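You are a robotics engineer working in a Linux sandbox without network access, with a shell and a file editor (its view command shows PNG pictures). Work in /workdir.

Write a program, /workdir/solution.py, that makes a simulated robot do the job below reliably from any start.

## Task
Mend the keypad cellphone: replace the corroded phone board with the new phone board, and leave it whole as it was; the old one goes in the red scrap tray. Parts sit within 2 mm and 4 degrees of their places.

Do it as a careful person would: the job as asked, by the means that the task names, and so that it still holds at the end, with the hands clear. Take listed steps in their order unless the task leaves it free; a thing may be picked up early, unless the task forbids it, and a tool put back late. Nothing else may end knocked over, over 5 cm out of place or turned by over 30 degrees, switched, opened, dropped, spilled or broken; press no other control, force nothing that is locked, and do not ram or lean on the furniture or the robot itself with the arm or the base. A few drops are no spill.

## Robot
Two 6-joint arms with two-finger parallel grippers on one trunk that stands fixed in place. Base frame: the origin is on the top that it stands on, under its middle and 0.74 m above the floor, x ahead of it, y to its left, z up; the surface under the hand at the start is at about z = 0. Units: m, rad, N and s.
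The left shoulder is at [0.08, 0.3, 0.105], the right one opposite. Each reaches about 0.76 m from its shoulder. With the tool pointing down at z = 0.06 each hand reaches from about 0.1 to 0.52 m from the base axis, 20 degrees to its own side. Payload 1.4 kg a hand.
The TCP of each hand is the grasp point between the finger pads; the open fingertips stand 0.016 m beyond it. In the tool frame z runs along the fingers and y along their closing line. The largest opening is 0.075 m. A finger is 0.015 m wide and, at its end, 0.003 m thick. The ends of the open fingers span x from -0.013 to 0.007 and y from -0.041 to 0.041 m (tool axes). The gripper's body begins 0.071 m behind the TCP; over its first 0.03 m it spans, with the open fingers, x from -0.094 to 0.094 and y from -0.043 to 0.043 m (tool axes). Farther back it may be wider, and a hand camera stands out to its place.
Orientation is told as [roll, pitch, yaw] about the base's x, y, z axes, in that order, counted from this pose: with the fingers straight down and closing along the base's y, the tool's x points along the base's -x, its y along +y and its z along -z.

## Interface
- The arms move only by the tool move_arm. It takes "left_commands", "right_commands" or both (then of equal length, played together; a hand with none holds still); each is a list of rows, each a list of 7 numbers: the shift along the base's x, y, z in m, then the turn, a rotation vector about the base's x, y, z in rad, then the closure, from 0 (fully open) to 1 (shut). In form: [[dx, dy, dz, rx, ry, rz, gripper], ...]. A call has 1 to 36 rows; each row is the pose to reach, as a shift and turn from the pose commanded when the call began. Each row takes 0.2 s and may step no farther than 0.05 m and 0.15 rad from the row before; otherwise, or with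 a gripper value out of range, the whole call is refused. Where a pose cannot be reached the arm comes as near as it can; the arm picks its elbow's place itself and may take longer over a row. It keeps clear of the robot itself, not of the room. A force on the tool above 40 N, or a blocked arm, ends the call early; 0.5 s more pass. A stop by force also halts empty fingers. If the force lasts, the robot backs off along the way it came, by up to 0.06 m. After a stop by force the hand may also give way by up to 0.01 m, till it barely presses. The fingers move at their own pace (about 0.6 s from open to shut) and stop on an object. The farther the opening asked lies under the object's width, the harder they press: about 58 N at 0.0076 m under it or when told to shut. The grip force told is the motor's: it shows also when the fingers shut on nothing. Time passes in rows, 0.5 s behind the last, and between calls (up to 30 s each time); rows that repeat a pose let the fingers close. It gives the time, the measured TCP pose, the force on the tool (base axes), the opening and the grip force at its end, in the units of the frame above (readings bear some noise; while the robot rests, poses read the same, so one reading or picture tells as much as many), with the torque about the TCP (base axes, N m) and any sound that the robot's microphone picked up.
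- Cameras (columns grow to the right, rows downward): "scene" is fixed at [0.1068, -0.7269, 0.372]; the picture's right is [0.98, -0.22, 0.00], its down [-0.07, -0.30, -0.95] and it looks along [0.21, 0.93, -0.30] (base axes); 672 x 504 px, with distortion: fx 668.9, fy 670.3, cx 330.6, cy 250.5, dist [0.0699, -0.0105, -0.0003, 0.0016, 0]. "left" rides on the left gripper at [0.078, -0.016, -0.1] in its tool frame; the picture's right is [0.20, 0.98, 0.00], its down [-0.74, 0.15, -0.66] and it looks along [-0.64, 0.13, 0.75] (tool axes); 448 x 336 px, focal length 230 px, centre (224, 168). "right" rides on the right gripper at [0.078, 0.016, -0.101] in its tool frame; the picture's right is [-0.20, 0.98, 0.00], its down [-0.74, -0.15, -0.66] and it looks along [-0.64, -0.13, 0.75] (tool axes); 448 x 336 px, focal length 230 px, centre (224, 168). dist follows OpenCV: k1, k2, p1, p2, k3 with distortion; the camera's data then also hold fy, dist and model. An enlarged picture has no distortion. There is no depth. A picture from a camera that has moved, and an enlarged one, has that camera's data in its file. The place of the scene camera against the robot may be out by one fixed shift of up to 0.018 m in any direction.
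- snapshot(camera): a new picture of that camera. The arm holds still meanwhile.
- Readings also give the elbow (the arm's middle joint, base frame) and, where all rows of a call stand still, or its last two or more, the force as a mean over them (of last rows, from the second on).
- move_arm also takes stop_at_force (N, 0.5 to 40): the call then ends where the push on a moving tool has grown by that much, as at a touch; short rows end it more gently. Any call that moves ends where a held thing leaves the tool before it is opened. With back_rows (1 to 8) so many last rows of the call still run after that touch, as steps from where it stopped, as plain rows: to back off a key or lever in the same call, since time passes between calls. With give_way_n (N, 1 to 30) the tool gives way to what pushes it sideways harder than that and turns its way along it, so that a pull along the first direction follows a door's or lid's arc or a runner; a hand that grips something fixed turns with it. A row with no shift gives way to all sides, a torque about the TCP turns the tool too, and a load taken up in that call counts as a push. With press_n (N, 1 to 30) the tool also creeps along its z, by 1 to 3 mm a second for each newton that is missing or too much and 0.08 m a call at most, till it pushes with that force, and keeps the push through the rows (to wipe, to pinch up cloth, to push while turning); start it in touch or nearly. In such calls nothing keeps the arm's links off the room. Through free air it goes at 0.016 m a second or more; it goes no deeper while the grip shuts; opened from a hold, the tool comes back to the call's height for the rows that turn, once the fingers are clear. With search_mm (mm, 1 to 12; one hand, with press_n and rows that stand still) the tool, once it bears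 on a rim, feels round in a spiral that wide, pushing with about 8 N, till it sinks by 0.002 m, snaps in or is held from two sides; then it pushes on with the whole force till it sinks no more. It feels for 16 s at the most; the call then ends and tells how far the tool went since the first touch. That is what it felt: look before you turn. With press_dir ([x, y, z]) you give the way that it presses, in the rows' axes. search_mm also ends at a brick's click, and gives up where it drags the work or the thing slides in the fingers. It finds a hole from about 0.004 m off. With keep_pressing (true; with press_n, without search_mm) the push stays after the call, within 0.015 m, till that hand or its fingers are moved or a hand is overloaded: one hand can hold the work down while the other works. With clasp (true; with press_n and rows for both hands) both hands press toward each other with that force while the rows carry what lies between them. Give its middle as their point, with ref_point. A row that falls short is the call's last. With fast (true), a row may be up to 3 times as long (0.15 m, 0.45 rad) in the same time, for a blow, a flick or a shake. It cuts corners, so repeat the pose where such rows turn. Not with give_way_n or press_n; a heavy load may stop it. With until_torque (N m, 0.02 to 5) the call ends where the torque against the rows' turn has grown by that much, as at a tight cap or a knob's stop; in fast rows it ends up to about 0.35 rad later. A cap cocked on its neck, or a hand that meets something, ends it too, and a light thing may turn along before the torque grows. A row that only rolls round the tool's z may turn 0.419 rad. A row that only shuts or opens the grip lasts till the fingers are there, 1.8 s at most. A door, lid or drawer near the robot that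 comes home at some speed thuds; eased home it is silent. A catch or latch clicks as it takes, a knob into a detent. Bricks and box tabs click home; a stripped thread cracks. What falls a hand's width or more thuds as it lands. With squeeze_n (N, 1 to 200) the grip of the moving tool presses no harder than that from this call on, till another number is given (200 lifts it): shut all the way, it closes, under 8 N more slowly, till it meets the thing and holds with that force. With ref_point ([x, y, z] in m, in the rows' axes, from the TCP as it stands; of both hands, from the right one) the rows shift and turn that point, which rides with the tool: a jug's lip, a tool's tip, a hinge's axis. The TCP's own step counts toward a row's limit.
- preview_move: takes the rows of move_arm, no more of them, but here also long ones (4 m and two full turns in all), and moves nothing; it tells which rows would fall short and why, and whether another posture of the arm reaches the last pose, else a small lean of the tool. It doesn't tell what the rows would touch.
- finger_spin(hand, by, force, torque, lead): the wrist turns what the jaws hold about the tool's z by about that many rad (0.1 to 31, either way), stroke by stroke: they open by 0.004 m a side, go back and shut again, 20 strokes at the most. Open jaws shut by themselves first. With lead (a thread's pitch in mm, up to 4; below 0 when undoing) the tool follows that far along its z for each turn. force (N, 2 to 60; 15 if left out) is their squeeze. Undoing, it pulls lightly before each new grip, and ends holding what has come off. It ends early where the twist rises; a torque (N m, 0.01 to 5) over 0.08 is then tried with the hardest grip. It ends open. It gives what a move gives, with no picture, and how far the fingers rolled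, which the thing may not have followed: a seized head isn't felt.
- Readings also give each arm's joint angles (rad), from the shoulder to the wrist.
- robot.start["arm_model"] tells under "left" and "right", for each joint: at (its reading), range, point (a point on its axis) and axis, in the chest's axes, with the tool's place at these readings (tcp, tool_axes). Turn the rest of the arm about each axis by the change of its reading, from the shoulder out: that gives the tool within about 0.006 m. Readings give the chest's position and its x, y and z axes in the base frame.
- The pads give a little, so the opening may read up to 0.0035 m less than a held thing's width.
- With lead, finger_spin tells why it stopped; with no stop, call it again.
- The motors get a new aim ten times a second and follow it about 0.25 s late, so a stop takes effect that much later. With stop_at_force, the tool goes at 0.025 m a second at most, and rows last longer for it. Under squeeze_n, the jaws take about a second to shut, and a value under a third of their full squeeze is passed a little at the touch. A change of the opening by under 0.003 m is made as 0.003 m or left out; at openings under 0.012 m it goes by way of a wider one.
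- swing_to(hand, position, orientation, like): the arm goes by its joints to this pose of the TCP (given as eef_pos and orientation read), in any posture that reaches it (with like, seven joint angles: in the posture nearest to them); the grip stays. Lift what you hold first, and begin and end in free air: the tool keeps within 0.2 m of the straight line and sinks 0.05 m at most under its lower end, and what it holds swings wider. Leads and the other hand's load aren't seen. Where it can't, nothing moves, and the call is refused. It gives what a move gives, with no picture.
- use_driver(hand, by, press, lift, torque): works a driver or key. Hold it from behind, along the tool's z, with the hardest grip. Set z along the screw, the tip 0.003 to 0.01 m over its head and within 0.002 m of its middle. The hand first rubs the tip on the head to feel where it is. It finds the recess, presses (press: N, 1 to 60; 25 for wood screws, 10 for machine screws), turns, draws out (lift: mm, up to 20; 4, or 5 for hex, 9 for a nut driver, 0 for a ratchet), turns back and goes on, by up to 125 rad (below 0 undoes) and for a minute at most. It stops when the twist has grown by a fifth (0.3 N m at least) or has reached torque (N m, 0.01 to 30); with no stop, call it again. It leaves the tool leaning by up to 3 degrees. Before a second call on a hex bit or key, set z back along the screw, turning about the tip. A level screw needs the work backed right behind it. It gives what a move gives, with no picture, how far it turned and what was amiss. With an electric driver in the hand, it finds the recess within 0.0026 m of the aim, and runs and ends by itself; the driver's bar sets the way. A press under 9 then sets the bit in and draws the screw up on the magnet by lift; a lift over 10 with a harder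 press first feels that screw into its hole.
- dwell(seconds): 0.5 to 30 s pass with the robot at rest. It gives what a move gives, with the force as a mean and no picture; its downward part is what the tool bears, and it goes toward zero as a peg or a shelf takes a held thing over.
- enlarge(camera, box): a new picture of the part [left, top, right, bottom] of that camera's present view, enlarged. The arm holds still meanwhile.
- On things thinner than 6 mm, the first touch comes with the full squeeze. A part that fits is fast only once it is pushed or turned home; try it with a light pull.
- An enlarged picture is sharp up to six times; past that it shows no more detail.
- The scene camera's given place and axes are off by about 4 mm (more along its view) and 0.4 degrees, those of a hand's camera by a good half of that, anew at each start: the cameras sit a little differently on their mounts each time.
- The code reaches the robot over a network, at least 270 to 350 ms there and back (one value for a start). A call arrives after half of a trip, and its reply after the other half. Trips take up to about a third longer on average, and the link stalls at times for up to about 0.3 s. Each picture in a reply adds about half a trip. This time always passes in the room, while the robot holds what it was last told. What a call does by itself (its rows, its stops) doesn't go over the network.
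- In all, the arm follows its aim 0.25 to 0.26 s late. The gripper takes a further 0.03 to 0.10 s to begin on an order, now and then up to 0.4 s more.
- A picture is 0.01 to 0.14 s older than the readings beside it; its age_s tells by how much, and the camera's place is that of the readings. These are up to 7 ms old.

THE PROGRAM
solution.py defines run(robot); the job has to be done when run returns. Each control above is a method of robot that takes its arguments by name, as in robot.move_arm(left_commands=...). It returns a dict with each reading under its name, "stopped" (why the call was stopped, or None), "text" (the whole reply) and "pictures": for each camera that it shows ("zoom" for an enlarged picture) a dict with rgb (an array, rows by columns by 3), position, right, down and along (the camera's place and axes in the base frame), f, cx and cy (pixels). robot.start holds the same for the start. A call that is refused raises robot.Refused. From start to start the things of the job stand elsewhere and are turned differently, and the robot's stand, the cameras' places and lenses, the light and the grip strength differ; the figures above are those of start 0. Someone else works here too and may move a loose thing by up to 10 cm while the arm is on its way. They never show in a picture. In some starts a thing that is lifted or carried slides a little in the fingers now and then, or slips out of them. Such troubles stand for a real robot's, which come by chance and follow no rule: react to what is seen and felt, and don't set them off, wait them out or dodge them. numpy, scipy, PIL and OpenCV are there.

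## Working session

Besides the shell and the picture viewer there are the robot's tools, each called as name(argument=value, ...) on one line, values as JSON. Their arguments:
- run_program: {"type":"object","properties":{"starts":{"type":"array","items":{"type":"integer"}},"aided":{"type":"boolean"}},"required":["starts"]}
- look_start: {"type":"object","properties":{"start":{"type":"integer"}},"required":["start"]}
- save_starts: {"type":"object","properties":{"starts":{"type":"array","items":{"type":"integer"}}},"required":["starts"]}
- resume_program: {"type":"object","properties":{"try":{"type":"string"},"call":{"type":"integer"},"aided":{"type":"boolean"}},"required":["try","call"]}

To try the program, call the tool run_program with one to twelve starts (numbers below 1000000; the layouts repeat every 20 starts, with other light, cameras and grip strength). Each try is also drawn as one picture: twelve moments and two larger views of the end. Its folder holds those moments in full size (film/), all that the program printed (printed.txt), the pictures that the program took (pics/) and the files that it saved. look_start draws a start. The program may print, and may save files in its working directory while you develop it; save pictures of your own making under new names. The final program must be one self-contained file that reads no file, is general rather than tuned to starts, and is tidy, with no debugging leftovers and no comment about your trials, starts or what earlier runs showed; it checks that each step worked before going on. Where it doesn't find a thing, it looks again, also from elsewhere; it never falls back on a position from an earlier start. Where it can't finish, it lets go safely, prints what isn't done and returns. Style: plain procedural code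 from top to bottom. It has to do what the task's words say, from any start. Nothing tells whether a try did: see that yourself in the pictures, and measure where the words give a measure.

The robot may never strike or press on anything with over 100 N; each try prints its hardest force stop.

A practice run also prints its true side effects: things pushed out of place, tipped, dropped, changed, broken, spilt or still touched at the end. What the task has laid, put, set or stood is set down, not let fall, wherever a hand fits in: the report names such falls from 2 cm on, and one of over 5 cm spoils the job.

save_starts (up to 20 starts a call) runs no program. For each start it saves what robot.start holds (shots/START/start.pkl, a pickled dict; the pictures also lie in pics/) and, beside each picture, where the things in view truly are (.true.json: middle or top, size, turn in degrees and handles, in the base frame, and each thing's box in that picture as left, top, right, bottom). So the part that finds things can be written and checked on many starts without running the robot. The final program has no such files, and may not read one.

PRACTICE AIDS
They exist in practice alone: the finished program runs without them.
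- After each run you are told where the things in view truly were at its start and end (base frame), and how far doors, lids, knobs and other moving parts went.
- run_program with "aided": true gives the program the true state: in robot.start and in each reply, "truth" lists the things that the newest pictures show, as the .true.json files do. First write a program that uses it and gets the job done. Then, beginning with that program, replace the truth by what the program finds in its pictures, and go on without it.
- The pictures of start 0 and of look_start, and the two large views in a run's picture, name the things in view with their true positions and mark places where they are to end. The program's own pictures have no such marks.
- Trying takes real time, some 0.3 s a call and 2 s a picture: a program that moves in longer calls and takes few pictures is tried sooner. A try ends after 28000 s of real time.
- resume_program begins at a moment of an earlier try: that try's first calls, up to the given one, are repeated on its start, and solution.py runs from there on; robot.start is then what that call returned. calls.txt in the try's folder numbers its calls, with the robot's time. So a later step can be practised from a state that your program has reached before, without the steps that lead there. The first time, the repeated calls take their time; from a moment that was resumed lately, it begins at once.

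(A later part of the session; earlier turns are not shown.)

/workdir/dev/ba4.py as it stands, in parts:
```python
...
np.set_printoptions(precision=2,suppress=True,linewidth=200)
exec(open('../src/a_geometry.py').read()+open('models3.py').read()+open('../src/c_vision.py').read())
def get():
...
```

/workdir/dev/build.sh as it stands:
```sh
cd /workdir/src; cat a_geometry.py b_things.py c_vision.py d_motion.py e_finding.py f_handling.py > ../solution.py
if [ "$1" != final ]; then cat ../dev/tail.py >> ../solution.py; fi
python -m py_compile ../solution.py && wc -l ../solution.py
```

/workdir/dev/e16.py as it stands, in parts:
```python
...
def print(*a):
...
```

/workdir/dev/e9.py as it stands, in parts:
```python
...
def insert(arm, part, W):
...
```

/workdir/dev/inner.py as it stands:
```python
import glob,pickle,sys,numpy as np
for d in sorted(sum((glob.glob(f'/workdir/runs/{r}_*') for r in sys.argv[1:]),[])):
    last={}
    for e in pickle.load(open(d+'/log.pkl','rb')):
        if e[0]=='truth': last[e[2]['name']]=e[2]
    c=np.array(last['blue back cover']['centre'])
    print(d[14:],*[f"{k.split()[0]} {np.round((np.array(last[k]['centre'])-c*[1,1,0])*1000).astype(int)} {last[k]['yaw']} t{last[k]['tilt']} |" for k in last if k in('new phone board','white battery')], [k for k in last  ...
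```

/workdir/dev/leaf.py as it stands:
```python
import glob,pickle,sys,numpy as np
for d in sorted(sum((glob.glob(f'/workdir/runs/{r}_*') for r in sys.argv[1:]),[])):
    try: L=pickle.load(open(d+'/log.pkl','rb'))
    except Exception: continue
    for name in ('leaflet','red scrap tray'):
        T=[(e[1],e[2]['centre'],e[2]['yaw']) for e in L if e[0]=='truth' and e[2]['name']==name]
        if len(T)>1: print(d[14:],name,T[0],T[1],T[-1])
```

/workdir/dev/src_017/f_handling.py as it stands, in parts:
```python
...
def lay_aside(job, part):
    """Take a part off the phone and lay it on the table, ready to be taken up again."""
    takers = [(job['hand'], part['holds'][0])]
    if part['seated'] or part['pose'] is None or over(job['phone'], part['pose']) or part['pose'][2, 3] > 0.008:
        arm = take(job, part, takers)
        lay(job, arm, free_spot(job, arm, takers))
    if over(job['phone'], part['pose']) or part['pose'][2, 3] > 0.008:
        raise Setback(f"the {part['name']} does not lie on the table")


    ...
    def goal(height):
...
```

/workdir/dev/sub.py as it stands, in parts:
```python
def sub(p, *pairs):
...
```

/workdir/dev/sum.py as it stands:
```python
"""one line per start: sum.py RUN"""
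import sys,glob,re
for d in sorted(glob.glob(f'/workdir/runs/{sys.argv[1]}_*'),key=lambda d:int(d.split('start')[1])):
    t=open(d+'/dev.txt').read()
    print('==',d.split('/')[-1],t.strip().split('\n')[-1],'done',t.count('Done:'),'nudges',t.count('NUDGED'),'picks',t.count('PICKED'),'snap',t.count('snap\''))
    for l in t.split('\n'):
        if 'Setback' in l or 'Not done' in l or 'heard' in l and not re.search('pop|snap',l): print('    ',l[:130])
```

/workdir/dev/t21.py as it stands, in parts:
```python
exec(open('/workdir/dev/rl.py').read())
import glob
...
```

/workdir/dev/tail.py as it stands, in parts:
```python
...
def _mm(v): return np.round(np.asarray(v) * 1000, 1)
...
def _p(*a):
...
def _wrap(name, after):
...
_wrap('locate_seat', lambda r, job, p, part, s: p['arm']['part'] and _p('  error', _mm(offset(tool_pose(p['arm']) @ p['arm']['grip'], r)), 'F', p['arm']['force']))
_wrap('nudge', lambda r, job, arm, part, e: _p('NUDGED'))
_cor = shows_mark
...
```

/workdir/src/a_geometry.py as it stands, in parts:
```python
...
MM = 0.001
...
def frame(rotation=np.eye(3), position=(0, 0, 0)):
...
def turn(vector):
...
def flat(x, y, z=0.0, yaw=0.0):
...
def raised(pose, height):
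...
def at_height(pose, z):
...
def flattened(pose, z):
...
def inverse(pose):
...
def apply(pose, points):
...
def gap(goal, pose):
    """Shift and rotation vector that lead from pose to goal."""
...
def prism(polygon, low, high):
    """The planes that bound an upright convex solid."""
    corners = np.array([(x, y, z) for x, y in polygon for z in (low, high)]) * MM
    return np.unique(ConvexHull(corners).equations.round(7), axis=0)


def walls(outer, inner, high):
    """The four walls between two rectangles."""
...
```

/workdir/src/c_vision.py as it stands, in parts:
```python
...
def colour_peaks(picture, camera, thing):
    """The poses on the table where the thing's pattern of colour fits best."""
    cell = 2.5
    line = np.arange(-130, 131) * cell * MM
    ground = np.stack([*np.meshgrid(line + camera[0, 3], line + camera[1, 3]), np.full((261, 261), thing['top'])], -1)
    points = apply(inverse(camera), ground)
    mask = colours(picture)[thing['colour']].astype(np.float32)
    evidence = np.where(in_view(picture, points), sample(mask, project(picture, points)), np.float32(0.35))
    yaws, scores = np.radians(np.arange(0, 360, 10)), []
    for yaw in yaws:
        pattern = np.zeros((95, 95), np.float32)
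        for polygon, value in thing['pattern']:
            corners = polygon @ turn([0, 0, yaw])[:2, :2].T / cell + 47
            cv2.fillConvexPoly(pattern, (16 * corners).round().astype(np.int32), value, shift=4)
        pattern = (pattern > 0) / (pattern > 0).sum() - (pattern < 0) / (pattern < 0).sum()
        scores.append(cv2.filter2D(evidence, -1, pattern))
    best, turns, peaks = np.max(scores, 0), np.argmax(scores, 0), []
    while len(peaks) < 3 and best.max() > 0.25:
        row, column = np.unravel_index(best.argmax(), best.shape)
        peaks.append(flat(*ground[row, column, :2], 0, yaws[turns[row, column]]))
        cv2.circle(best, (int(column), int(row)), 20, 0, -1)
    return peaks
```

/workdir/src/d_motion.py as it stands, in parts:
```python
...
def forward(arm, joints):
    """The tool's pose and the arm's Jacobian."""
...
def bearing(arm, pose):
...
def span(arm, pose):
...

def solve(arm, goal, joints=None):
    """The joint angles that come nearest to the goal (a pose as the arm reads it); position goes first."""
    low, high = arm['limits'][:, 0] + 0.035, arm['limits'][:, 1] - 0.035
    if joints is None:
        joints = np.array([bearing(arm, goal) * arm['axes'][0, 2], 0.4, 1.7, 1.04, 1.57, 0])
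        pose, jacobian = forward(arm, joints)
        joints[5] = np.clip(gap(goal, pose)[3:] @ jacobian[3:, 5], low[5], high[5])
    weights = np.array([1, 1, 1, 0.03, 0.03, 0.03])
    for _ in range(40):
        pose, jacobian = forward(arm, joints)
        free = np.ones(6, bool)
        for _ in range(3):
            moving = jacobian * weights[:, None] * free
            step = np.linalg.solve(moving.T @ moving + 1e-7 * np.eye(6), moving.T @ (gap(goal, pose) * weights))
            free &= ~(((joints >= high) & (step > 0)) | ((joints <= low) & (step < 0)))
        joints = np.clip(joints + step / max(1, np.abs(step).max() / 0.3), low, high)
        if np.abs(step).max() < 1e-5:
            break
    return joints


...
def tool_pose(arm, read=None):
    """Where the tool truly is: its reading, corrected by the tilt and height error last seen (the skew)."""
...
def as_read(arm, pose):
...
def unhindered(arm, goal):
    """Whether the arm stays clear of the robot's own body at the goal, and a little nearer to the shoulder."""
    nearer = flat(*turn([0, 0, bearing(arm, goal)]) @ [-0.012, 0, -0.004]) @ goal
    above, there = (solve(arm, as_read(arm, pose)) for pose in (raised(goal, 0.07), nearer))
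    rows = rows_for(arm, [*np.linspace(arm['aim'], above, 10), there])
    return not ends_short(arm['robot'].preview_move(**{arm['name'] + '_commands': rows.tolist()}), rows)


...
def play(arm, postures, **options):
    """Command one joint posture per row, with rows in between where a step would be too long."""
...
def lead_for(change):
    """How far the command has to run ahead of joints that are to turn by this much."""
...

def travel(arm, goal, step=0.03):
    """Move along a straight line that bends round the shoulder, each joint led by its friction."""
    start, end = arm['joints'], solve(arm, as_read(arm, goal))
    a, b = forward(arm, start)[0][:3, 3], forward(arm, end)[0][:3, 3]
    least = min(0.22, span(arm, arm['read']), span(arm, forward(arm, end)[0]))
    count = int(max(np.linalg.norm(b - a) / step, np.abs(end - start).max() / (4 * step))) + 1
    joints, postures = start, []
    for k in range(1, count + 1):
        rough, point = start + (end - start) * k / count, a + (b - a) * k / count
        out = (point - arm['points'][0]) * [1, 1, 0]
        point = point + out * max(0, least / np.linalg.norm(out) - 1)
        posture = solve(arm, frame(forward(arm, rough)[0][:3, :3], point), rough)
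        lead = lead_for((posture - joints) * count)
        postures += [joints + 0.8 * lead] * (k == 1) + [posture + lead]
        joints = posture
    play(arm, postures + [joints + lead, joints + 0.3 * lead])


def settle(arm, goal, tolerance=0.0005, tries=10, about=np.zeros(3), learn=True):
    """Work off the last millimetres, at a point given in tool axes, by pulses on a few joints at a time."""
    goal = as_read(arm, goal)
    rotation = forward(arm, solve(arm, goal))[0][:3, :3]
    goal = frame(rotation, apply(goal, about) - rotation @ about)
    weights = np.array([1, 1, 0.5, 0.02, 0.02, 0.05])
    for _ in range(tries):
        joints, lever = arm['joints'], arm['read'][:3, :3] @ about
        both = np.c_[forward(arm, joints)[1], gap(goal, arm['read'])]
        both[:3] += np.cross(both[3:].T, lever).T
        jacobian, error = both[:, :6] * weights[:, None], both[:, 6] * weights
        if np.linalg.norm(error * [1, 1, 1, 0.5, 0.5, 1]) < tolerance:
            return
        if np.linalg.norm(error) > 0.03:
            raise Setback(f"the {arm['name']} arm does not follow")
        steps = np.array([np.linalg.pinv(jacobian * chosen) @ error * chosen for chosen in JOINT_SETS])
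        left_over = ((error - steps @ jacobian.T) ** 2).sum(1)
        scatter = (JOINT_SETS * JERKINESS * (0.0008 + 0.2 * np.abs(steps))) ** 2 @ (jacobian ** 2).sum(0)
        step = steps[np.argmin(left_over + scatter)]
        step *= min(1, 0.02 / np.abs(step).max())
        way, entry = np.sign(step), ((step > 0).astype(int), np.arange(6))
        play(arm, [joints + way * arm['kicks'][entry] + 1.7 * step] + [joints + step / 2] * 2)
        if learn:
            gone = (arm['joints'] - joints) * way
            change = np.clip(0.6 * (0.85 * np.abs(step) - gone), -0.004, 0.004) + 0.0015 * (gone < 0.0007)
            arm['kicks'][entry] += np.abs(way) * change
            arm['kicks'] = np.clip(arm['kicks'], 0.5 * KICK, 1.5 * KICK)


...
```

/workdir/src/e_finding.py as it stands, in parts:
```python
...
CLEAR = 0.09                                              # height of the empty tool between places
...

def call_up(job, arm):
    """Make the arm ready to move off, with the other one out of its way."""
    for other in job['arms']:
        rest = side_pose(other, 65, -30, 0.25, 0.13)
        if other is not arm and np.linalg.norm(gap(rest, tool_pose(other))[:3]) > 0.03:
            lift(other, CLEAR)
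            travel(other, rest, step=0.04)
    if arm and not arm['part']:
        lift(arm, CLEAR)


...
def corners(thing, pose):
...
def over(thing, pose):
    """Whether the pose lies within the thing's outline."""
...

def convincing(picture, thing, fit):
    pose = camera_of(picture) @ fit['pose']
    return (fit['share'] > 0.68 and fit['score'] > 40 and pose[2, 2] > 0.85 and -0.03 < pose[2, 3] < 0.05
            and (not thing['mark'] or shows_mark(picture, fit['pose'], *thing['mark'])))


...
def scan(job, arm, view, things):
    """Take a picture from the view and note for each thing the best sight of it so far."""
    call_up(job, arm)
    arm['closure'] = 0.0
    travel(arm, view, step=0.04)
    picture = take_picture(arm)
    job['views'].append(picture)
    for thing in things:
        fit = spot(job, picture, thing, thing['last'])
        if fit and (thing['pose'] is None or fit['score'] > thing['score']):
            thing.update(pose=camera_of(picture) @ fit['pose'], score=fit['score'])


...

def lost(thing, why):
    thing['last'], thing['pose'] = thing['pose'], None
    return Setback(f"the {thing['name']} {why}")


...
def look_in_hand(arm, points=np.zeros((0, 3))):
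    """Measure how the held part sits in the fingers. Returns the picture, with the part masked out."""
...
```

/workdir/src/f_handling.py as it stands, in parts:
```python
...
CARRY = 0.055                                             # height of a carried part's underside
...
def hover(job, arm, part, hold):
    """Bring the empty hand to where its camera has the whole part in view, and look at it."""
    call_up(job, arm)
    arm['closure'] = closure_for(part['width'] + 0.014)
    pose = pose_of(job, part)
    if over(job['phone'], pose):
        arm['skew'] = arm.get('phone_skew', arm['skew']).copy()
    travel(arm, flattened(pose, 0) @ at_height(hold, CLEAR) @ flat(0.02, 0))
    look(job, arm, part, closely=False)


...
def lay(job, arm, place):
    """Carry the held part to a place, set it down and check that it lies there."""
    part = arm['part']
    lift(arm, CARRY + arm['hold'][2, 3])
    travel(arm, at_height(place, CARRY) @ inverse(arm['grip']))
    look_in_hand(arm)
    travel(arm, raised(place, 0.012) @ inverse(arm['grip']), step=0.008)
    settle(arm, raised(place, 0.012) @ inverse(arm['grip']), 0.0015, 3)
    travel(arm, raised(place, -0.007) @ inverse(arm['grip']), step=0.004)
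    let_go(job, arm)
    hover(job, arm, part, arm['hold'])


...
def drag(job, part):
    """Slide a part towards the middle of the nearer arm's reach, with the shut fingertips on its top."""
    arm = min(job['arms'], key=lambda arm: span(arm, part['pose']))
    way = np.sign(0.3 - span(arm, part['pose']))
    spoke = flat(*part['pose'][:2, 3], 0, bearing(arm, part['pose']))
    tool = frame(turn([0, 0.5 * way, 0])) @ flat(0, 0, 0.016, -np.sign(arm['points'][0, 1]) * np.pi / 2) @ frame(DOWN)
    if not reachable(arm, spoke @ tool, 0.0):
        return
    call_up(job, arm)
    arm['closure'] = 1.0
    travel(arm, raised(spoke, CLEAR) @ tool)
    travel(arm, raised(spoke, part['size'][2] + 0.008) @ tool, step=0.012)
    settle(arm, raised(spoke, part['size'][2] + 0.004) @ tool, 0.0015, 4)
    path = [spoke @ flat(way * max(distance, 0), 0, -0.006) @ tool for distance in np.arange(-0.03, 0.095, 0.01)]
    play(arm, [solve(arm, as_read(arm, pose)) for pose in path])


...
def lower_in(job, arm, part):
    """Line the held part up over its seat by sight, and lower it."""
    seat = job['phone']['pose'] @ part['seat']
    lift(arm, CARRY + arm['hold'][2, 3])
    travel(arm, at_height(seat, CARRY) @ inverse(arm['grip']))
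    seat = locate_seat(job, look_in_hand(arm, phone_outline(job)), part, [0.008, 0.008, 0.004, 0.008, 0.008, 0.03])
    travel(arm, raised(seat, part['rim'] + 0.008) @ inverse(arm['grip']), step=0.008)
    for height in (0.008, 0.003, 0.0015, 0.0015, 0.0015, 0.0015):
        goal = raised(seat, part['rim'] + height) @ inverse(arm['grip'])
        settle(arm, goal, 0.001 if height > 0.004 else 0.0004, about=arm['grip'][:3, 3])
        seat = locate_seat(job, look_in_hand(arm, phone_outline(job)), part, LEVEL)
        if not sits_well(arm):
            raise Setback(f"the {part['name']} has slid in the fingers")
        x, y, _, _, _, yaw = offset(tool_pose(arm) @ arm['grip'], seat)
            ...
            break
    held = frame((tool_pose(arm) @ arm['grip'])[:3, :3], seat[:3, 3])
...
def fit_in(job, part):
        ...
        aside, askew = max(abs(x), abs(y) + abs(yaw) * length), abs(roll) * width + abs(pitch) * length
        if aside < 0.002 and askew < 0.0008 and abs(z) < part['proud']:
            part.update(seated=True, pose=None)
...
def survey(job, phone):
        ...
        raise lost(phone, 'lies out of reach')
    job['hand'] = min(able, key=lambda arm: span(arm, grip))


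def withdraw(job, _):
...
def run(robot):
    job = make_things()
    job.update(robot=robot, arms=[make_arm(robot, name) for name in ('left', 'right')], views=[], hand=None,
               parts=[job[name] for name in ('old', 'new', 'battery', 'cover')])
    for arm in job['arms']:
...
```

```bash
cd /workdir && cat > /tmp/p7.py <<'E'
import sys; sys.path.insert(0,'/workdir/dev')
from sub import sub
s=open('/workdir/src/d_motion.py').read()
old=s[s.index('def travel(arm, goal'):s.index('def settle(')]
new='''def way_to(arm, goal, step):
    """The postures along a straight line to the goal that bends round the shoulder."""
    start, end = arm['joints'], solve(arm, as_read(arm, goal))
    a, b = arm['read'], forward(arm, end)[0]
    least = min(0.22, span(arm, a), span(arm, b))
    count = int(max(np.linalg.norm(gap(b, a)[:3]) / step, np.abs(end - start).max() / (4 * step))) + 1
    postures = []
    for share in np.arange(1, count + 1) / count:
        rough = start + share * (end - start)
        pose = frame(forward(arm, rough)[0][:3, :3], a[:3, 3] + share * (b - a)[:3, 3])
        postures.append(solve(arm, outwards(arm, pose, max(0, least - span(arm, pose))), rough))
    return np.array(postures)


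def travel(arm, goal, step=0.03):
    """Move to the goal, each joint led by its friction."""
    postures = way_to(arm, goal, step)
    leads = lead_for(np.diff([arm['joints'], *postures], axis=0) * len(postures))
    play(arm, [arm['joints'] + 0.8 * leads[0], *(postures + leads), *(postures[-1] + np.outer([1, 0.3], leads[-1]))])


'''
sub('src/d_motion.py',(old,new),
('''def solve(arm, goal, joints=None):''','''def outwards(arm, pose, distance):
    """The pose shifted away from the shoulder."""
    return flat(*turn([0, 0, bearing(arm, pose)]) @ [distance, 0, 0]) @ pose


def solve(arm, goal, joints=None):'''),
("nearer = flat(*turn([0, 0, bearing(arm, goal)]) @ [-0.012, 0, -0.004]) @ goal","nearer = raised(outwards(arm, goal, -0.012), -0.004)"))
sub('src/e_finding.py',
('''def call_up(job, arm):''','''def cross(job, arm, goal, step=0.03):
    """Travel from place to place. Tall things may stand behind the phone, so the hand is drawn in to pass there."""
    load = corners(arm['part'], arm['grip']) if arm['part'] else [(0, -0.04, 0), (0, 0.04, 0)]
    swept = np.array([apply(forward(arm, joints)[0], load) for joints in way_to(arm, goal, 0.03)])
    if len(swept) > 2 and swept[..., 0].max() > job['front']:
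        radius = max(0.22, job['front'] - arm['points'][0, 0] - np.linalg.norm(load, axis=1).max())
        for pose in (tool_pose(arm), goal):
            travel(arm, outwards(arm, pose, min(0, radius - span(arm, pose))), step)
    travel(arm, goal, step)


def call_up(job, arm):'''),
("travel(other, rest, step=0.04)","cross(job, other, rest, step=0.04)"),
("travel(arm, view, step=0.04)","cross(job, arm, view, step=0.04)"))
sub('src/f_handling.py',
("travel(arm, flattened(pose, 0) @ at_height(hold, CLEAR) @ flat(0.02, 0))","cross(job, arm, flattened(pose, 0) @ at_height(hold, CLEAR) @ flat(0.02, 0))"),
('''    travel(arm, at_height(place, CARRY) @ inverse(arm['grip']))
    look_in_hand(arm)''','''    cross(job, arm, at_height(place, CARRY) @ inverse(arm['grip']))
    look_in_hand(arm)'''),
('''        travel(arm, at_height(place, CARRY) @ inverse(arm['grip']))
''','''        cross(job, arm, at_height(place, CARRY) @ inverse(arm['grip']))
'''),
("travel(arm, at_height(seat, CARRY) @ inverse(arm['grip']))","cross(job, arm, at_height(seat, CARRY) @ inverse(arm['grip']))"),
("travel(arm, raised(spoke, CLEAR) @ tool)","cross(job, arm, raised(spoke, CLEAR) @ tool)"),
("    job['hand'] = min(able, key=lambda arm: span(arm, grip))\n","    job['hand'] = min(able, key=lambda arm: span(arm, grip))\n    job['front'] = phone['pose'][0, 3] + 0.06\n"),
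('''views=[], hand=None,
               parts=''','''views=[], hand=None,
               front=np.inf, parts='''))
sub('dev/tail.py',("_wrap('nudge',","_out = cross\ndef cross(job, arm, goal, step=0.03):\n    n = _S['calls']; a = tool_pose(arm); _S['tr'] = 0; _out(job, arm, goal, step)\n    if _S['tr'] > 1: _p('  DETOUR', arm['name'], arm['part'] and arm['part']['name'], _mm(a[:2, 3]), _mm(goal[:2, 3]))\n_wrap('travel', lambda r, *a, **k: _S.update(tr=_S.get('tr', 0) + 1))\n_wrap('nudge',"))
E
python /tmp/p7.py; sh dev/build.sh
```

```text
1353 ../solution.py
```

run_program(starts=[55,75,70,69,64,77,74,72], aided=true)

```text
start 55: the program ran to its end; ended at 542 s after 302 calls; force stops 0; side effects: none; picture: runs/036_start55/film.png
truly, at the start (base frame, m): new phone board middle [0.502, 0.358, 0.007], turned 25.0 degrees; blue back cover middle [0.375, 0.08, 0.028], turned -90.0 degrees; scrap top [0.362, -0.196, 0.004], turned -126.0 degrees; red scrap tray middle [0.362, -0.196, 0.013], turned -126.0 degrees; leaflet middle [0.582, -0.051, 0.133], turned -91.0 degrees
truly, at the end (base frame, m): blue back cover middle [0.375, 0.08, 0.028], turned -90.0 degrees; corroded phone board middle [0.358, -0.198, 0.011], turned -126.0 degrees; scrap top [0.362, -0.196, 0.004], turned -126.0 degrees; red scrap tray middle [0.362, -0.196, 0.013], turned -126.0 degrees

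start 75: the program ran to its end; ended at 576 s after 315 calls; force stops 0; side effects: none; picture: runs/036_start75/film.png
truly, at the start (base frame, m): new phone board middle [0.502, 0.358, 0.007], turned 25.0 degrees; blue back cover middle [0.375, 0.08, 0.028], turned -90.0 degrees; scrap top [0.362, -0.196, 0.004], turned -126.0 degrees; red scrap tray middle [0.362, -0.196, 0.013], turned -126.0 degrees; leaflet middle [0.582, -0.051, 0.133], turned -91.0 degrees
truly, at the end (base frame, m): blue back cover middle [0.375, 0.08, 0.028], turned -90.0 degrees; corroded phone board middle [0.359, -0.197, 0.011], turned -126.0 degrees; scrap top [0.362, -0.196, 0.004], turned -126.0 degrees; red scrap tray middle [0.362, -0.196, 0.013], turned -126.0 degrees

start 70: the program ran to its end; ended at 727 s after 397 calls; force stops 0; side effects: none; picture: runs/036_start70/film.png
truly, at the start (base frame, m): new phone board middle [0.192, 0.173, 0.007], turned 102.0 degrees; blue back cover middle [0.375, -0.02, 0.028], turned -90.0 degrees; scrap top [0.444, -0.309, 0.004], turned -97.0 degrees; red scrap tray middle [0.444, -0.309, 0.013], turned -97.0 degrees; leaflet middle [0.56, 0.076, 0.133], turned -102.0 degrees
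truly, at the end (base frame, m): blue back cover middle [0.375, -0.02, 0.028], turned -90.0 degrees; corroded phone board middle [0.441, -0.299, 0.011], turned -96.0 degrees; scrap top [0.444, -0.309, 0.004], turned -97.0 degrees; red scrap tray middle [0.444, -0.309, 0.013], turned -97.0 degrees
120 Setback: the corroded board is not where it was.

start 69: the program ran to its end; ended at 504 s after 277 calls; force stops 0; side effects: none; picture: runs/036_start69/film.png
truly, at the start (base frame, m): new phone board middle [0.151, 0.175, 0.007], turned -121.0 degrees; blue back cover middle [0.275, 0.08, 0.028], turned -90.0 degrees; scrap top [0.252, -0.135, 0.004], turned -110.0 degrees; red scrap tray middle [0.252, -0.135, 0.013], turned -110.0 degrees; leaflet middle [0.471, -0.026, 0.133], turned -88.0 degrees
truly, at the end (base frame, m): blue back cover middle [0.275, 0.08, 0.028], turned -90.0 degrees; corroded phone board middle [0.248, -0.139, 0.011], turned -110.0 degrees; scrap top [0.252, -0.135, 0.004], turned -110.0 degrees; red scrap tray middle [0.252, -0.135, 0.013], turned -110.0 degrees

start 64: the program ran to its end; ended at 612 s after 347 calls; force stops 0; side effects: none; picture: runs/036_start64/film.png
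truly, at the start (base frame, m): new phone board middle [0.458, 0.208, 0.007], turned -72.0 degrees; blue back cover middle [0.375, 0.08, 0.028], turned -90.0 degrees; scrap top [0.281, -0.175, 0.004], turned -65.0 degrees; red scrap tray middle [0.281, -0.175, 0.013], turned -65.0 degrees; leaflet middle [0.624, 0.06, 0.133], turned -90.0 degrees
truly, at the end (base frame, m): blue back cover middle [0.375, 0.08, 0.028], turned -90.0 degrees; corroded phone board middle [0.283, -0.177, 0.011], turned -65.0 degrees; scrap top [0.281, -0.175, 0.004], turned -65.0 degrees; red scrap tray middle [0.281, -0.175, 0.013], turned -65.0 degrees

start 77: the program ran to its end; ended at 557 s after 309 calls; force stops 0; side effects: none; picture: runs/036_start77/film.png
truly, at the start (base frame, m): new phone board middle [0.278, 0.13, 0.007], turned -101.0 degrees; blue back cover middle [0.375, 0.13, 0.028], turned -90.0 degrees; scrap top [0.406, -0.123, 0.004], turned -110.0 degrees; leaflet middle [0.553, 0.216, 0.133], turned -98.0 degrees; red scrap tray middle [0.406, -0.123, 0.013], turned -110.0 degrees
truly, at the end (base frame, m): blue back cover middle [0.375, 0.13, 0.028], turned -90.0 degrees; corroded phone board middle [0.405, -0.123, 0.011], turned -110.0 degrees; scrap top [0.406, -0.123, 0.004], turned -110.0 degrees
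118 Setback: the right arm was stopped (stopped in row 5 (right hand): the held thing left the tool; the commanded

start 74: the program ran to its end; ended at 555 s after 304 calls; force stops 0; side effects: none; picture: runs/036_start74/film.png
truly, at the start (base frame, m): blue back cover middle [0.375, 0.18, 0.028], turned -90.0 degrees; scrap top [0.435, -0.097, 0.004], turned -111.0 degrees; leaflet middle [0.596, 0.24, 0.133], turned -93.0 degrees; red scrap tray middle [0.435, -0.097, 0.013], turned -111.0 degrees
truly, at the end (base frame, m): blue back cover middle [0.375, 0.18, 0.028], turned -90.0 degrees; corroded phone board middle [0.423, -0.092, 0.011], turned -110.0 degrees; scrap top [0.435, -0.097, 0.004], turned -111.0 degrees

start 72: the program ran to its end; ended at 582 s after 316 calls; force stops 0; side effects: none; picture: runs/036_start72/film.png
truly, at the start (base frame, m): new phone board middle [0.177, 0.367, 0.007], turned -109.0 degrees; blue back cover middle [0.275, 0.13, 0.028], turned -90.0 degrees; scrap top [0.258, -0.156, 0.004], turned -68.0 degrees; red scrap tray middle [0.258, -0.156, 0.013], turned -68.0 degrees; leaflet middle [0.513, 0.053, 0.133], turned -89.0 degrees
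truly, at the end (base frame, m): blue back cover middle [0.275, 0.13, 0.028], turned -90.0 degrees; corroded phone board middle [0.257, -0.157, 0.011], turned -68.0 degrees; scrap top [0.258, -0.156, 0.004], turned -68.0 degrees; red scrap tray middle [0.258, -0.156, 0.013], turned -68.0 degrees
98 Setback: the scrap tray stands elsewhere.
```

```bash
cd /workdir && python dev/leaf.py 036; python dev/inner.py 036; python dev/sum.py 036; grep DETOUR runs/036*/dev.txt | cut -c6-120; python dev/seat.py 032 036
```

```text
036_start55 new [ 0  0 25] -90.0 t0 | white [  0 -15  28] -90.0 t0 | []
036_start64 new [ 0  0 25] -90.0 t0 | white [  0 -14  28] -90.0 t0 | []
036_start69 new [ 0  1 25] -90.0 t0 | white [  0 -14  28] -90.0 t0 | []
036_start70 new [ 0  1 25] -90.0 t0 | white [  1 -14  28] -90.0 t0 | []
036_start72 new [ 0  0 25] -90.0 t0 | white [  1 -14  28] -90.0 t0 | []
036_start74 new [ 0  1 25] -90.0 t0 | white [  1 -13  28] -90.0 t0 | []
036_start75 new [ 0  1 25] -90.0 t0 | white [ -1 -14  28] -90.0 t0 | []
036_start77 new [ 0 -1 25] -89.0 t0 | white [  0 -15  28] -90.0 t0 | []
== 036_start55 [302 542s] cpu 62 real 509 done 7 nudges 0 picks 7 snap 1
== 036_start64 [347 611s] cpu 65 real 567 done 7 nudges 0 picks 7 snap 1
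== 036_start69 [277 504s] cpu 62 real 493 done 7 nudges 2 picks 6 snap 1
== 036_start70 [397 727s] cpu 76 real 648 done 7 nudges 1 picks 8 snap 1
     [120 254s] >>> Setback: the corroded board is not where it was.
== 036_start72 [316 582s] cpu 74 real 543 done 7 nudges 0 picks 8 snap 1
     [98 205s] >>> Setback: the scrap tray stands elsewhere.
== 036_start74 [304 555s] cpu 62 real 524 done 7 nudges 1 picks 7 snap 1
== 036_start75 [315 576s] cpu 63 real 538 done 7 nudges 1 picks 7 snap 1
== 036_start77 [309 557s] cpu 64 real 512 done 7 nudges 1 picks 7 snap 1
     [118 246s] >>> Setback: the right arm was stopped (stopped in row 5 (right hand): the held thing left the tool; the commanded pose
036_start55/dev.txt:[139 284s]   DETOUR left None [166.1 526. ] [458.4 324.4]
036_start55/dev.txt:[161 325s]   DETOUR left new board [466.5 342.7] [381.2 109.2]
036_start64/dev.txt:[148 306s]   DETOUR left None [164.9 529. ] [438.2 266.1]
036_start64/dev.txt:[168 341s]   DETOUR left new board [446.1 241.5] [372.3 112.5]
036_start69/dev.txt:[31 87s]   DETOUR right None [ 339.5 -324. ] [ 165.8 -526.6]
036_start70/dev.txt:[146 303s]   DETOUR right corroded board [297.2 -22. ] [ 469.1 -276.5]
036_start70/dev.txt:[160 334s]   DETOUR right None [ 441.6 -283.1] [ 165.6 -526.6]
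036_start72/dev.txt:[31 85s]   DETOUR right None [ 338.5 -325.5] [ 165.7 -526.7]
036_start72/dev.txt:[50 120s]   DETOUR left cover [284.9 156.1] [272.6 472.8]
036_start72/dev.txt:[277 521s]   DETOUR left cover [271.7 473.6] [286.3 157.3]
036_start74/dev.txt:[124 263s]   DETOUR left corroded board [263.1 406. ] [450.  -49.4]
036_start74/dev.txt:[141 298s]   DETOUR left None [424.5 -86.8] [180.1 116.4]
036_start75/dev.txt:[140 294s]   DETOUR left None [166.  526.9] [459.1 324. ]
036_start75/dev.txt:[159 331s]   DETOUR left new board [468.9 343.6] [380.8 107.8]
036_start77/dev.txt:[145 290s]   DETOUR right corroded board [264.8  -8.8] [418.7 -86. ]
new board 27
  true z 25.0 n 20 z 0.1 1.0 tilt mm 0.25 0.64 sum 0.52 1.54 aside max 1.70
  true z 27.0 n 7 z 2.3 2.8 tilt mm 1.48 2.27 sum 3.95 4.91 aside max 1.10
battery 25
  true z 28.0 n 20 z -0.8 0.1 tilt mm 0.00 0.19 sum -0.79 0.26 aside max 0.80
  true z 29.0 n 5 z 0.1 0.6 tilt mm 1.13 1.41 sum 1.33 2.01 aside max 1.40
cover 20
  true z 29.0 n 20 z 0.8 1.5 tilt mm 0.17 0.78 sum 1.23 1.79 aside max 0.46
```

```bash
cd /workdir && sed -i 's/askew < 0.0008/askew < 0.0009/' src/f_handling.py && sh dev/build.sh final && awk 'length>120{print FILENAME": "FNR": "length}' solution.py; python - <<'E'
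import ast,re
s=open('/workdir/solution.py').read(); t=ast.parse(s)
for n in t.body:
    names=[n.name] if isinstance(n,(ast.FunctionDef,ast.ClassDef)) else [x.id for tg in getattr(n,'targets',[]) for x in ast.walk(tg) if isinstance(x,ast.Name)]
    for k in names:
        if len(re.findall(r'\b'+k+r'\b',s))<2: print('unused',k)
    if isinstance(n,ast.FunctionDef):
        st={x.id for x in ast.walk(n) if isinstance(x,ast.Name) and isinstance(x.ctx,ast.Store)}|{a.arg for a in n.args.args}
        ld={x.id for x in ast.walk(n) if isinstance(x,ast.Name) and isinstance(x.ctx,ast.Load)}
        if st-ld-{'_'}: print(n.name,'unused local',st-ld)
        top={m.name for m in t.body if isinstance(m,ast.FunctionDef)}
        if st&top: print(n.name,'shadows',st&top)
E
cat src/f_handling.py
```

```text
1254 ../solution.py
prism shadows {'corners'}
colour_peaks shadows {'corners'}
# ---------------------------------------------------------------- handling the parts

CARRY = 0.055                                             # height of a carried part's underside
CELL, WEST = 0.005, 0.7                                   # the map of the table: cell size and how far it runs in y


def free_room(job):
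    """For each cell of the table ahead, by x and y, the distance to whatever is not bare table."""
    x, y = np.meshgrid(np.arange(0, 0.65, CELL), np.arange(-WEST, WEST, CELL), indexing='ij')
    ground, free, seen = np.stack([x, y, 0 * x], -1), np.zeros(x.shape, bool), np.zeros(x.shape, bool)
    for picture in job['views']:
        camera = camera_of(picture)
        points = apply(inverse(camera), ground)
        shown = in_view(picture, points) & (np.linalg.norm(points, axis=2) < 1.7 * camera[2, 3])
        free |= shown & (sample(colours(picture)['bare'].astype(np.float32), project(picture, points)) > 0.5)
        seen |= shown
    unseen = cv2.morphologyEx((~seen).astype(np.uint8), cv2.MORPH_OPEN, np.ones((7, 7)))
    free = cv2.morphologyEx((free | ~seen & (unseen == 0)).astype(np.uint8), cv2.MORPH_CLOSE, np.ones((2, 2)))
    for thing in [job['phone'], job['tray'], *job['parts']]:
        if thing['pose'] is not None:
            cells = (corners(thing, thing['pose'])[:, 1::-1] + [WEST, 0]) / CELL
            cv2.fillConvexPoly(free, cv2.convexHull(cells.round().astype(np.int32)), 0)
    return cv2.distanceTransform(np.pad(free, 1), cv2.DIST_L2, 5)[1:-1, 1:-1] * CELL


def free_spot(job, arm, takers):
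    """A roomy place where the held part can be laid and taken up again by one of the takers (arm and hold).

    Places near the phone are liked best, on the taker's side and not behind the phone.
    """
    length, width, _ = arm['part']['size']
    grid = np.meshgrid(np.arange(0.12, 0.5, 0.02), np.arange(-0.5, 0.55, 0.02), np.radians(np.arange(-180, 180, 30)))
    x, y, yaw = (values.reshape(-1, 1) for values in grid)
    along = np.linspace(width - length, length - width, 5)
    cells = np.stack([y + WEST + along * np.sin(yaw), x + along * np.cos(yaw)], -1) / CELL
    room = sample(free_room(job), cells).min(1, keepdims=True) - width
    phone, side = job['phone']['pose'], np.sign(takers[0][0]['points'][0, 1])
    cost = np.hypot(x - phone[0, 3], y - phone[1, 3]) - 0.7 * side * y + 10 * np.maximum(x - phone[0, 3], 0)
    cost -= 8 * np.minimum(room, 0.055) + 0.02 * np.cos(yaw - yaw_of(phone))
    for k in np.argsort(cost[:, 0]):
        place = flat(x[k, 0], y[k, 0], 0, yaw[k, 0])
        if room[k, 0] > 0.025 and any(reachable(taker, place @ hold, 0.05) for taker, hold in takers):
            if reachable(arm, place @ inverse(arm['grip']), 0.05):
                return place
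    raise Setback(f"there is no free place for the {arm['part']['name']}")


def tray_spot(job, arm, hold):
    """A place on the tray's floor where the arm can lay the board that it has in this hold, or None."""
    floor = flattened(job['tray']['pose'], 0.004)
    yaws = (0, np.pi) if (floor @ hold)[:3, 0] @ tool_pose(arm)[:3, 0] > 0 else (np.pi, 0)
    for x, y, yaw in itertools.product((0, -0.012, 0.012), (0, -0.008, 0.008), yaws):
        place = floor @ flat(x, y, 0, yaw)
        if reachable(arm, place @ hold, 0.03):
            return place
    return None


def hover(job, arm, part, hold):
    """Bring the empty hand to where its camera has the whole part in view, and look at it."""
    call_up(job, arm)
    arm['closure'] = closure_for(part['width'] + 0.014)
    pose = pose_of(job, part)
    if over(job['phone'], pose):
        arm['skew'] = arm.get('phone_skew', arm['skew']).copy()
    cross(job, arm, flattened(pose, 0) @ at_height(hold, CLEAR) @ flat(0.02, 0))
    look(job, arm, part, closely=False)


def close_on(job, arm, part, hold, pose):
    """Centre the open fingers on the part at this pose, and shut them."""
    part['misses'] += 1
    settle(arm, pose @ hold, 0.0007, 12)
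    if (np.abs(offset(tool_pose(arm), pose @ hold)[:3]) > [0.005, 0.003, 0.0025]).any():
        raise Setback(f"the fingers do not get round the {part['name']}")
    arm['closure'] = 1.0
    play(arm, [arm['aim']] * 7, squeeze_n=part['squeeze'])
    if abs(arm['opening'] - part['width'] + 0.001) > 0.003:
        part.update(pose=pose, seated=False)
        raise Setback(f"the {part['name']} is not gripped well")
    x, _, z, _, pitch, _ = offset(pose_of(job, part), tool_pose(arm) @ inverse(hold))
    grip = inverse(hold) @ twist([x, 0, z, 0, pitch, 0])
    arm.update(part=part, hold=hold, grip=grip, first_grip=grip)
    part.update(seated=False, pose=None, misses=0)


def let_go(job, arm):
    """Open the fingers and note where the part should now lie."""
    part, arm['part'] = arm['part'], None
    pose = tool_pose(arm) @ arm['grip']
    part['pose'] = flattened(pose, ground_under(job, part, pose))
    arm['closure'] = closure_for(part['width'] + 0.014)
    play(arm, [arm['joints']] * 5)


def pick(job, arm, part, hold):
    """Grip the part, pull it loose and raise it to carrying height."""
    before = pose_of(job, part)
    hover(job, arm, part, hold)
    change = offset(pose_of(job, part), before)
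    if np.linalg.norm(change[:2]) > 0.04 or abs(change[5]) > 0.4:
        raise Setback(f"the {part['name']} lies elsewhere")
    for height, step in ((0.02, 0.012), (0.002, 0.005)):
        travel(arm, pose_of(job, part) @ raised(hold, height), step=step)
        settle(arm, pose_of(job, part) @ raised(hold, height - 0.001), 0.0012, 6)
        look(job, arm, part, closely=True)
    close_on(job, arm, part, hold, pose_of(job, part))
    start, joints = tool_pose(arm), arm['joints']
    for height in np.arange(0.006, 0.11, 0.007):
        posture = solve(arm, as_read(arm, raised(start, height)))
        play(arm, [posture + lead_for(posture - joints)])
        if tool_pose(arm)[2, 3] > start[2, 3] + 0.016:
            break
    else:
        raise Setback(f"the {part['name']} does not come loose")
    lift(arm, CARRY + hold[2, 3])


def lay(job, arm, place):
    """Carry the held part to a place, set it down and check that it lies there."""
    part = arm['part']
    lift(arm, CARRY + arm['hold'][2, 3])
    cross(job, arm, at_height(place, CARRY) @ inverse(arm['grip']))
    look_in_hand(arm)
    travel(arm, raised(place, 0.012) @ inverse(arm['grip']), step=0.008)
    settle(arm, raised(place, 0.012) @ inverse(arm['grip']), 0.0015, 3)
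    travel(arm, raised(place, -0.007) @ inverse(arm['grip']), step=0.004)
    let_go(job, arm)
    hover(job, arm, part, arm['hold'])


def sits_well(arm):
    x, _, z, _, pitch, _ = offset(arm['hold'] @ arm['grip'], np.eye(4))
    return abs(x) < 0.012 and -0.005 < z < 0.0025 and abs(pitch) < 0.09


def drag(job, part):
    """Slide a part towards the middle of the nearer arm's reach, with the shut fingertips on its top."""
    arm = min(job['arms'], key=lambda arm: span(arm, part['pose']))
    way = np.sign(0.3 - span(arm, part['pose']))
    spoke = flat(*part['pose'][:2, 3], 0, bearing(arm, part['pose']))
    tool = frame(turn([0, 0.5 * way, 0])) @ flat(0, 0, 0.016, -np.sign(arm['points'][0, 1]) * np.pi / 2) @ frame(DOWN)
    if not reachable(arm, spoke @ tool, 0.0):
        return
    call_up(job, arm)
    arm['closure'] = 1.0
    cross(job, arm, raised(spoke, CLEAR) @ tool)
    travel(arm, raised(spoke, part['size'][2] + 0.008) @ tool, step=0.012)
    settle(arm, raised(spoke, part['size'][2] + 0.004) @ tool, 0.0015, 4)
    path = [spoke @ flat(way * max(distance, 0), 0, -0.006) @ tool for distance in np.arange(-0.03, 0.095, 0.01)]
    play(arm, [solve(arm, as_read(arm, pose)) for pose in path])


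def choose_hold(job, part, takers):
    """An arm and a hold for a loose part: a taker if one can reach it, but not one that has missed it twice."""
    arms = sorted(job['arms'], key=lambda arm: arm is not takers[0][0])
    choices = takers + [(arm, hold) for arm in arms for hold in part['holds'] if not among(takers, arm, hold)]
    able = []
    for arm, hold in choices:
        if len(able) <= part['misses'] // 2 and reachable(arm, part['pose'] @ hold):
            call_up(job, arm)
            able += [(arm, hold)] * unhindered(arm, part['pose'] @ hold)
    if not able:
        drag(job, part)
        raise lost(part, 'lay out of reach')
    return able[-1]


def among(takers, arm, hold):
    return any(arm is taker and hold is grip for taker, grip in takers)


def take(job, part, takers):
    """Get the part into one of the takers, laying it down and gripping it anew where need be."""
    for _ in range(3):
        arm = next((arm for arm in job['arms'] if arm['part'] is part), None)
        if part['seated']:
            arm = job['hand']
            pick(job, arm, part, part['holds'][0])
        elif arm is None:
            find(job, part)
            arm, hold = choose_hold(job, part, takers)
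            pick(job, arm, part, hold)
        if sits_well(arm) and among(takers, arm, arm['hold']):
            return arm
        lay(job, arm, free_spot(job, arm, takers))
    raise Setback(f"the {part['name']} cannot be gripped the right way")


def put_down(job):
    """Leave whatever is in a hand on the table."""
    for arm in job['arms']:
        if arm['part']:
            lay(job, arm, free_spot(job, arm, [(arm, arm['hold'])]))


def lies_aside(job, part):
    return part['pose'] is not None and not over(job['phone'], part['pose']) and part['pose'][2, 3] < 0.008


def lay_aside(job, part):
    """Take a part off the phone and lay it on the table, ready to be taken up again."""
    takers = [(job['hand'], part['holds'][0])]
    arm = take(job, part, takers)
    lay(job, arm, free_spot(job, arm, takers))
    if not lies_aside(job, part):
        raise Setback(f"the {part['name']} does not lie on the table")


def lies_in_tray(job, arm, part):
    look(job, arm, job['tray'], closely=False)
    inside = apply(inverse(flattened(job['tray']['pose'], 0)), corners(part, part['pose']))
    return (np.abs(inside).max(0) < job['tray']['size'] + 0.003).all()


def scrap(job, part):
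    """Take a part off the phone and set it into the tray, by way of the table if only the other arm gets there."""
    tray = job['tray']
    if tray['pose'] is None:
        put_down(job)
        find(job, tray)
    arms = sorted(job['arms'], key=lambda arm: arm is not job['hand'])
    takers = [(arm, hold) for arm in arms for hold in part['holds'][:2] if tray_spot(job, arm, hold) is not None]
    if not takers:
        raise lost(tray, 'stands out of reach')
    if part['misses'] >= 3 and part['pose'] is not None and over(tray, part['pose']):
        hover(job, takers[0][0], part, takers[0][1])
        if lies_in_tray(job, takers[0][0], part):
            return
    arm = take(job, part, takers)
    place = tray_spot(job, arm, arm['hold'])
    if place is not None:
        cross(job, arm, at_height(place, CARRY) @ inverse(arm['grip']))
        picture = look_in_hand(arm, apply(tray['pose'], np.c_[box(0.15, 0.12), np.zeros(4)]))
        fit = spot(job, picture, tray, flattened(tray['pose'], 0))
        if not fit:
            raise lost(tray, 'is not where it was')
        tray['pose'] = camera_of(picture) @ fit['pose']
        place = tray_spot(job, arm, arm['hold'])
    if place is None:
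        raise Setback('the scrap tray stands elsewhere')
    lay(job, arm, place)
    if not lies_in_tray(job, arm, part):
        raise Setback(f"the {part['name']} does not lie in the tray")


def lower_in(job, arm, part):
    """Line the held part up over its seat by sight, and lower it."""
    seat = job['phone']['pose'] @ part['seat']
    lift(arm, CARRY + arm['hold'][2, 3])
    cross(job, arm, at_height(seat, CARRY) @ inverse(arm['grip']))
    seat = locate_seat(job, look_in_hand(arm, phone_outline(job)), part, [0.008, 0.008, 0.004, 0.008, 0.008, 0.03])
    travel(arm, raised(seat, part['rim'] + 0.008) @ inverse(arm['grip']), step=0.008)
    for height in (0.008, 0.003, 0.0015, 0.0015, 0.0015, 0.0015):
        goal = raised(seat, part['rim'] + height) @ inverse(arm['grip'])
        settle(arm, goal, 0.001 if height > 0.004 else 0.0004, about=arm['grip'][:3, 3])
        seat = locate_seat(job, look_in_hand(arm, phone_outline(job)), part, LEVEL)
        if not sits_well(arm):
            raise Setback(f"the {part['name']} has slid in the fingers")
        x, y, _, _, _, yaw = offset(tool_pose(arm) @ arm['grip'], seat)
        if height < 0.002 and max(abs(x), abs(y) + abs(yaw) * part['size'][0]) < 0.0007:
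            break
    held = frame((tool_pose(arm) @ arm['grip'])[:3, :3], seat[:3, 3])
    for share in (0.6, 0.0):
        goal = raised(held, share * part['rim']) @ inverse(arm['grip'])
        settle(arm, goal, 0.0005, 4, arm['grip'][:3, 3], learn=False)


def nudge(job, arm, part, error):
    """Grip a part that is caught on the rim of its seat and shift it to where it drops in."""
    x, _, z, _, pitch, _ = error
    length, hold = part['size'][0], part['holds'][0]
    caught = abs(pitch) * 2 * length > 0.5 * part['rim']
    beyond = np.sign(pitch) * max(0.0004, 0.002 + x * np.sign(pitch)) * caught
    close_on(job, arm, part, hold, flattened(part['pose'], part['pose'][2, 3]))
    goal = job['phone']['pose'] @ part['seat'] @ twist([beyond, 0, z, 0, pitch, 0]) @ inverse(arm['grip'])
    settle(arm, goal, 0.0004, 6, arm['grip'][:3, 3], learn=False)


def fit_in(job, part):
    """Put a part into the phone and check that it sits there."""
    arm = take(job, part, [(job['hand'], part['holds'][0])])
    arm['skew'] = arm['phone_skew'].copy()
    lower_in(job, arm, part)
    length, width, _ = part['size']
    for nudges in range(4):
        let_go(job, arm)
        error = x, y, z, roll, pitch, yaw = seating_error(job, arm, part)
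        aside, askew = max(abs(x), abs(y) + abs(yaw) * length), abs(roll) * width + abs(pitch) * length
        if aside < 0.002 and askew < 0.0009 and abs(z) < part['proud']:
            part.update(seated=True, pose=None)
            return
        if nudges == 3 or aside > 0.006:
            raise Setback(f"the {part['name']} does not sit right")
        nudge(job, arm, part, error)


def close_phone(job, cover):
    """Put the cover on and press on it with the shut fingertips till it snaps home."""
    arm = job['hand']
    fit_in(job, cover)
    hover(job, arm, cover, cover['holds'][0])
    for x in (0.005, -0.03, 0.04):
        touch = pose_of(job, cover) @ flat(x, 0, 0.03) @ frame(DOWN)
        arm['closure'] = 1.0
        travel(arm, raised(touch, 0.012), step=0.012)
        settle(arm, raised(touch, 0.008), 0.001, 4)
        for depth in np.arange(0.004, 0.1, 0.007):
            play(arm, [solve(arm, as_read(arm, raised(touch, -depth)))] * 2)
            snapped = arm['snapped']
            if snapped or arm['force'][2] > 33:
                break
        travel(arm, raised(touch, 0.015), step=0.012)
        if snapped:
            return
    raise Setback('the cover does not snap home')


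def recover(job):
    """After a setback: note a dropped part, open empty fingers, get both hands up and find the phone again."""
    for arm in job['arms']:
        if arm['part'] and arm['opening'] < arm['part']['width'] - 0.01:
            let_go(job, arm)
        elif not arm['part'] and arm['closure'] == 1.0 and arm['opening'] > 0.01:
            arm['closure'] = closure_for(arm['opening'] + 0.012)
            play(arm, [arm['joints']] * 5)
        lift(arm, CARRY + arm['hold'][2, 3] if arm['part'] else CLEAR)
        restart(arm)
    if job['hand']:
        find(job, job['phone'])


# ---------------------------------------------------------------- the job

def survey(job, phone):
    """Find the phone, the new board and the tray, and choose the hand that works on the phone."""
    board = job['new']
    wanted = [phone, board, job['tray']]
    for arm in job['arms']:
        for angle in (-58, -37, -16, 5, 26, 47):
            if angle < 10 or board['pose'] is None or arm['points'][0, 1] * board['pose'][1, 3] > 0:
                scan(job, arm, side_pose(arm, angle, -90), wanted)
    for thing in wanted:
        find(job, thing)
    grip = flattened(phone['pose'], 0) @ board['seat'] @ board['holds'][0]
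    able = [arm for arm in job['arms'] if reachable(arm, grip)]
    if not able:
        raise lost(phone, 'lies out of reach')
    job['hand'] = min(able, key=lambda arm: span(arm, grip))
    job['front'] = phone['pose'][0, 3] + 0.06


def withdraw(job, _):
    recover(job)
    put_down(job)
    call_up(job, None)


def attempt(job, step, thing):
    """Run a step till it works; returns whether it did."""
    for count in range(10):
        try:
            if count:
                recover(job)
            step(job, thing)
            return True
        except (Setback, job['robot'].Refused) as why:
            print(f'Setback: {why}.')
    return False


def run(robot):
    job = make_things()
    job.update(robot=robot, arms=[make_arm(robot, name) for name in ('left', 'right')], views=[], hand=None,
               front=np.inf, parts=[job[name] for name in ('old', 'new', 'battery', 'cover')])
    for arm in job['arms']:
        restart(arm)
    steps = [('find the things', survey, 'phone'),
             ('take the cover off', lay_aside, 'cover'),
             ('take the battery out', lay_aside, 'battery'),
             ('put the corroded board in the scrap tray', scrap, 'old'),
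             ('put the new board in', fit_in, 'new'),
             ('put the battery in', fit_in, 'battery'),
             ('snap the cover on', close_phone, 'cover')]
    while steps and attempt(job, steps[0][1], job[steps[0][2]]):
        print('Done:', steps.pop(0)[0])
    attempt(job, withdraw, None)
    if steps:
        print('Not done:', '; '.join(step[0] for step in steps))
```

```bash
cd /workdir && cat > /tmp/p8.py <<'E'
import sys; sys.path.insert(0,'/workdir/dev')
from sub import sub
sub('src/a_geometry.py',
("    corners = np.array([(x, y, z) for x, y in polygon for z in (low, high)]) * MM\n    return np.unique(ConvexHull(corners)",
 "    points = np.array([(x, y, z) for x, y in polygon for z in (low, high)]) * MM\n    return np.unique(ConvexHull(points)"))
sub('src/c_vision.py',
("            corners = polygon @ turn","            points = polygon @ turn"),("(16 * corners)","(16 * points)"))
s=open('/workdir/src/f_handling.py').read().replace('WEST','SIDE'); open('/workdir/src/f_handling.py','w').write(s)
sub('src/f_handling.py',
("            able += [(arm, hold)] * unhindered(arm, part['pose'] @ hold)\n","            if unhindered(arm, part['pose'] @ hold):\n                able.append((arm, hold))\n"),
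('''def among(takers, arm, hold):
    return any(arm is taker and hold is grip for taker, grip in takers)


''',''),
('''def choose_hold(job, part, takers):''','''def among(takers, arm, hold):
    return any(arm is taker and hold is grip for taker, grip in takers)


def choose_hold(job, part, takers):'''),
('''def sits_well(arm):
''','''def sits_well(arm):
    """Whether the held part is still near enough to where it was gripped."""
'''),
('''def lies_aside(job, part):
    return part['pose'] is not None and not over(job['phone'], part['pose']) and part['pose'][2, 3] < 0.008


''',''),
("    if not lies_aside(job, part):\n","    if over(job['phone'], part['pose']) or part['pose'][2, 3] > 0.008:\n"),
('''def lies_in_tray(job, arm, part):
''','''def lies_in_tray(job, arm, part):
    """Whether the part that the arm has just looked at lies within the tray's walls."""
'''),
('''def withdraw(job, _):
''','''def withdraw(job, _):
    """Empty both hands and park them at the sides."""
'''))
sub('src/e_finding.py',
('''def lost(thing, why):
''','''def lost(thing, why):
    """Forget the thing's place, so that it is looked for again; returns the setback."""
'''),
('''def convincing(picture, thing, fit):
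''','''def convincing(picture, thing, fit):
    """Whether the edges fit well, in a pose that a lying thing can have, and the thing's mark is there."""
'''))
E
python /tmp/p8.py; sed -n '/^def colour_peaks/,$p' src/c_vision.py; sh dev/build.sh
```

```text
def colour_peaks(picture, camera, thing):
    """The poses on the table where the thing's pattern of colour fits best."""
    cell = 2.5
    line = np.arange(-130, 131) * cell * MM
    ground = np.stack([*np.meshgrid(line + camera[0, 3], line + camera[1, 3]), np.full((261, 261), thing['top'])], -1)
    points = apply(inverse(camera), ground)
    mask = colours(picture)[thing['colour']].astype(np.float32)
    evidence = np.where(in_view(picture, points), sample(mask, project(picture, points)), np.float32(0.35))
    yaws, scores = np.radians(np.arange(0, 360, 10)), []
    for yaw in yaws:
        pattern = np.zeros((95, 95), np.float32)
        for polygon, value in thing['pattern']:
            points = polygon @ turn([0, 0, yaw])[:2, :2].T / cell + 47
            cv2.fillConvexPoly(pattern, (16 * points).round().astype(np.int32), value, shift=4)
        pattern = (pattern > 0) / (pattern > 0).sum() - (pattern < 0) / (pattern < 0).sum()
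        scores.append(cv2.filter2D(evidence, -1, pattern))
    best, turns, peaks = np.max(scores, 0), np.argmax(scores, 0), []
    while len(peaks) < 3 and best.max() > 0.25:
        row, column = np.unravel_index(best.argmax(), best.shape)
        peaks.append(flat(*ground[row, column, :2], 0, yaws[turns[row, column]]))
        cv2.circle(best, (int(column), int(row)), 20, 0, -1)
    return peaks


1355 ../solution.py
```

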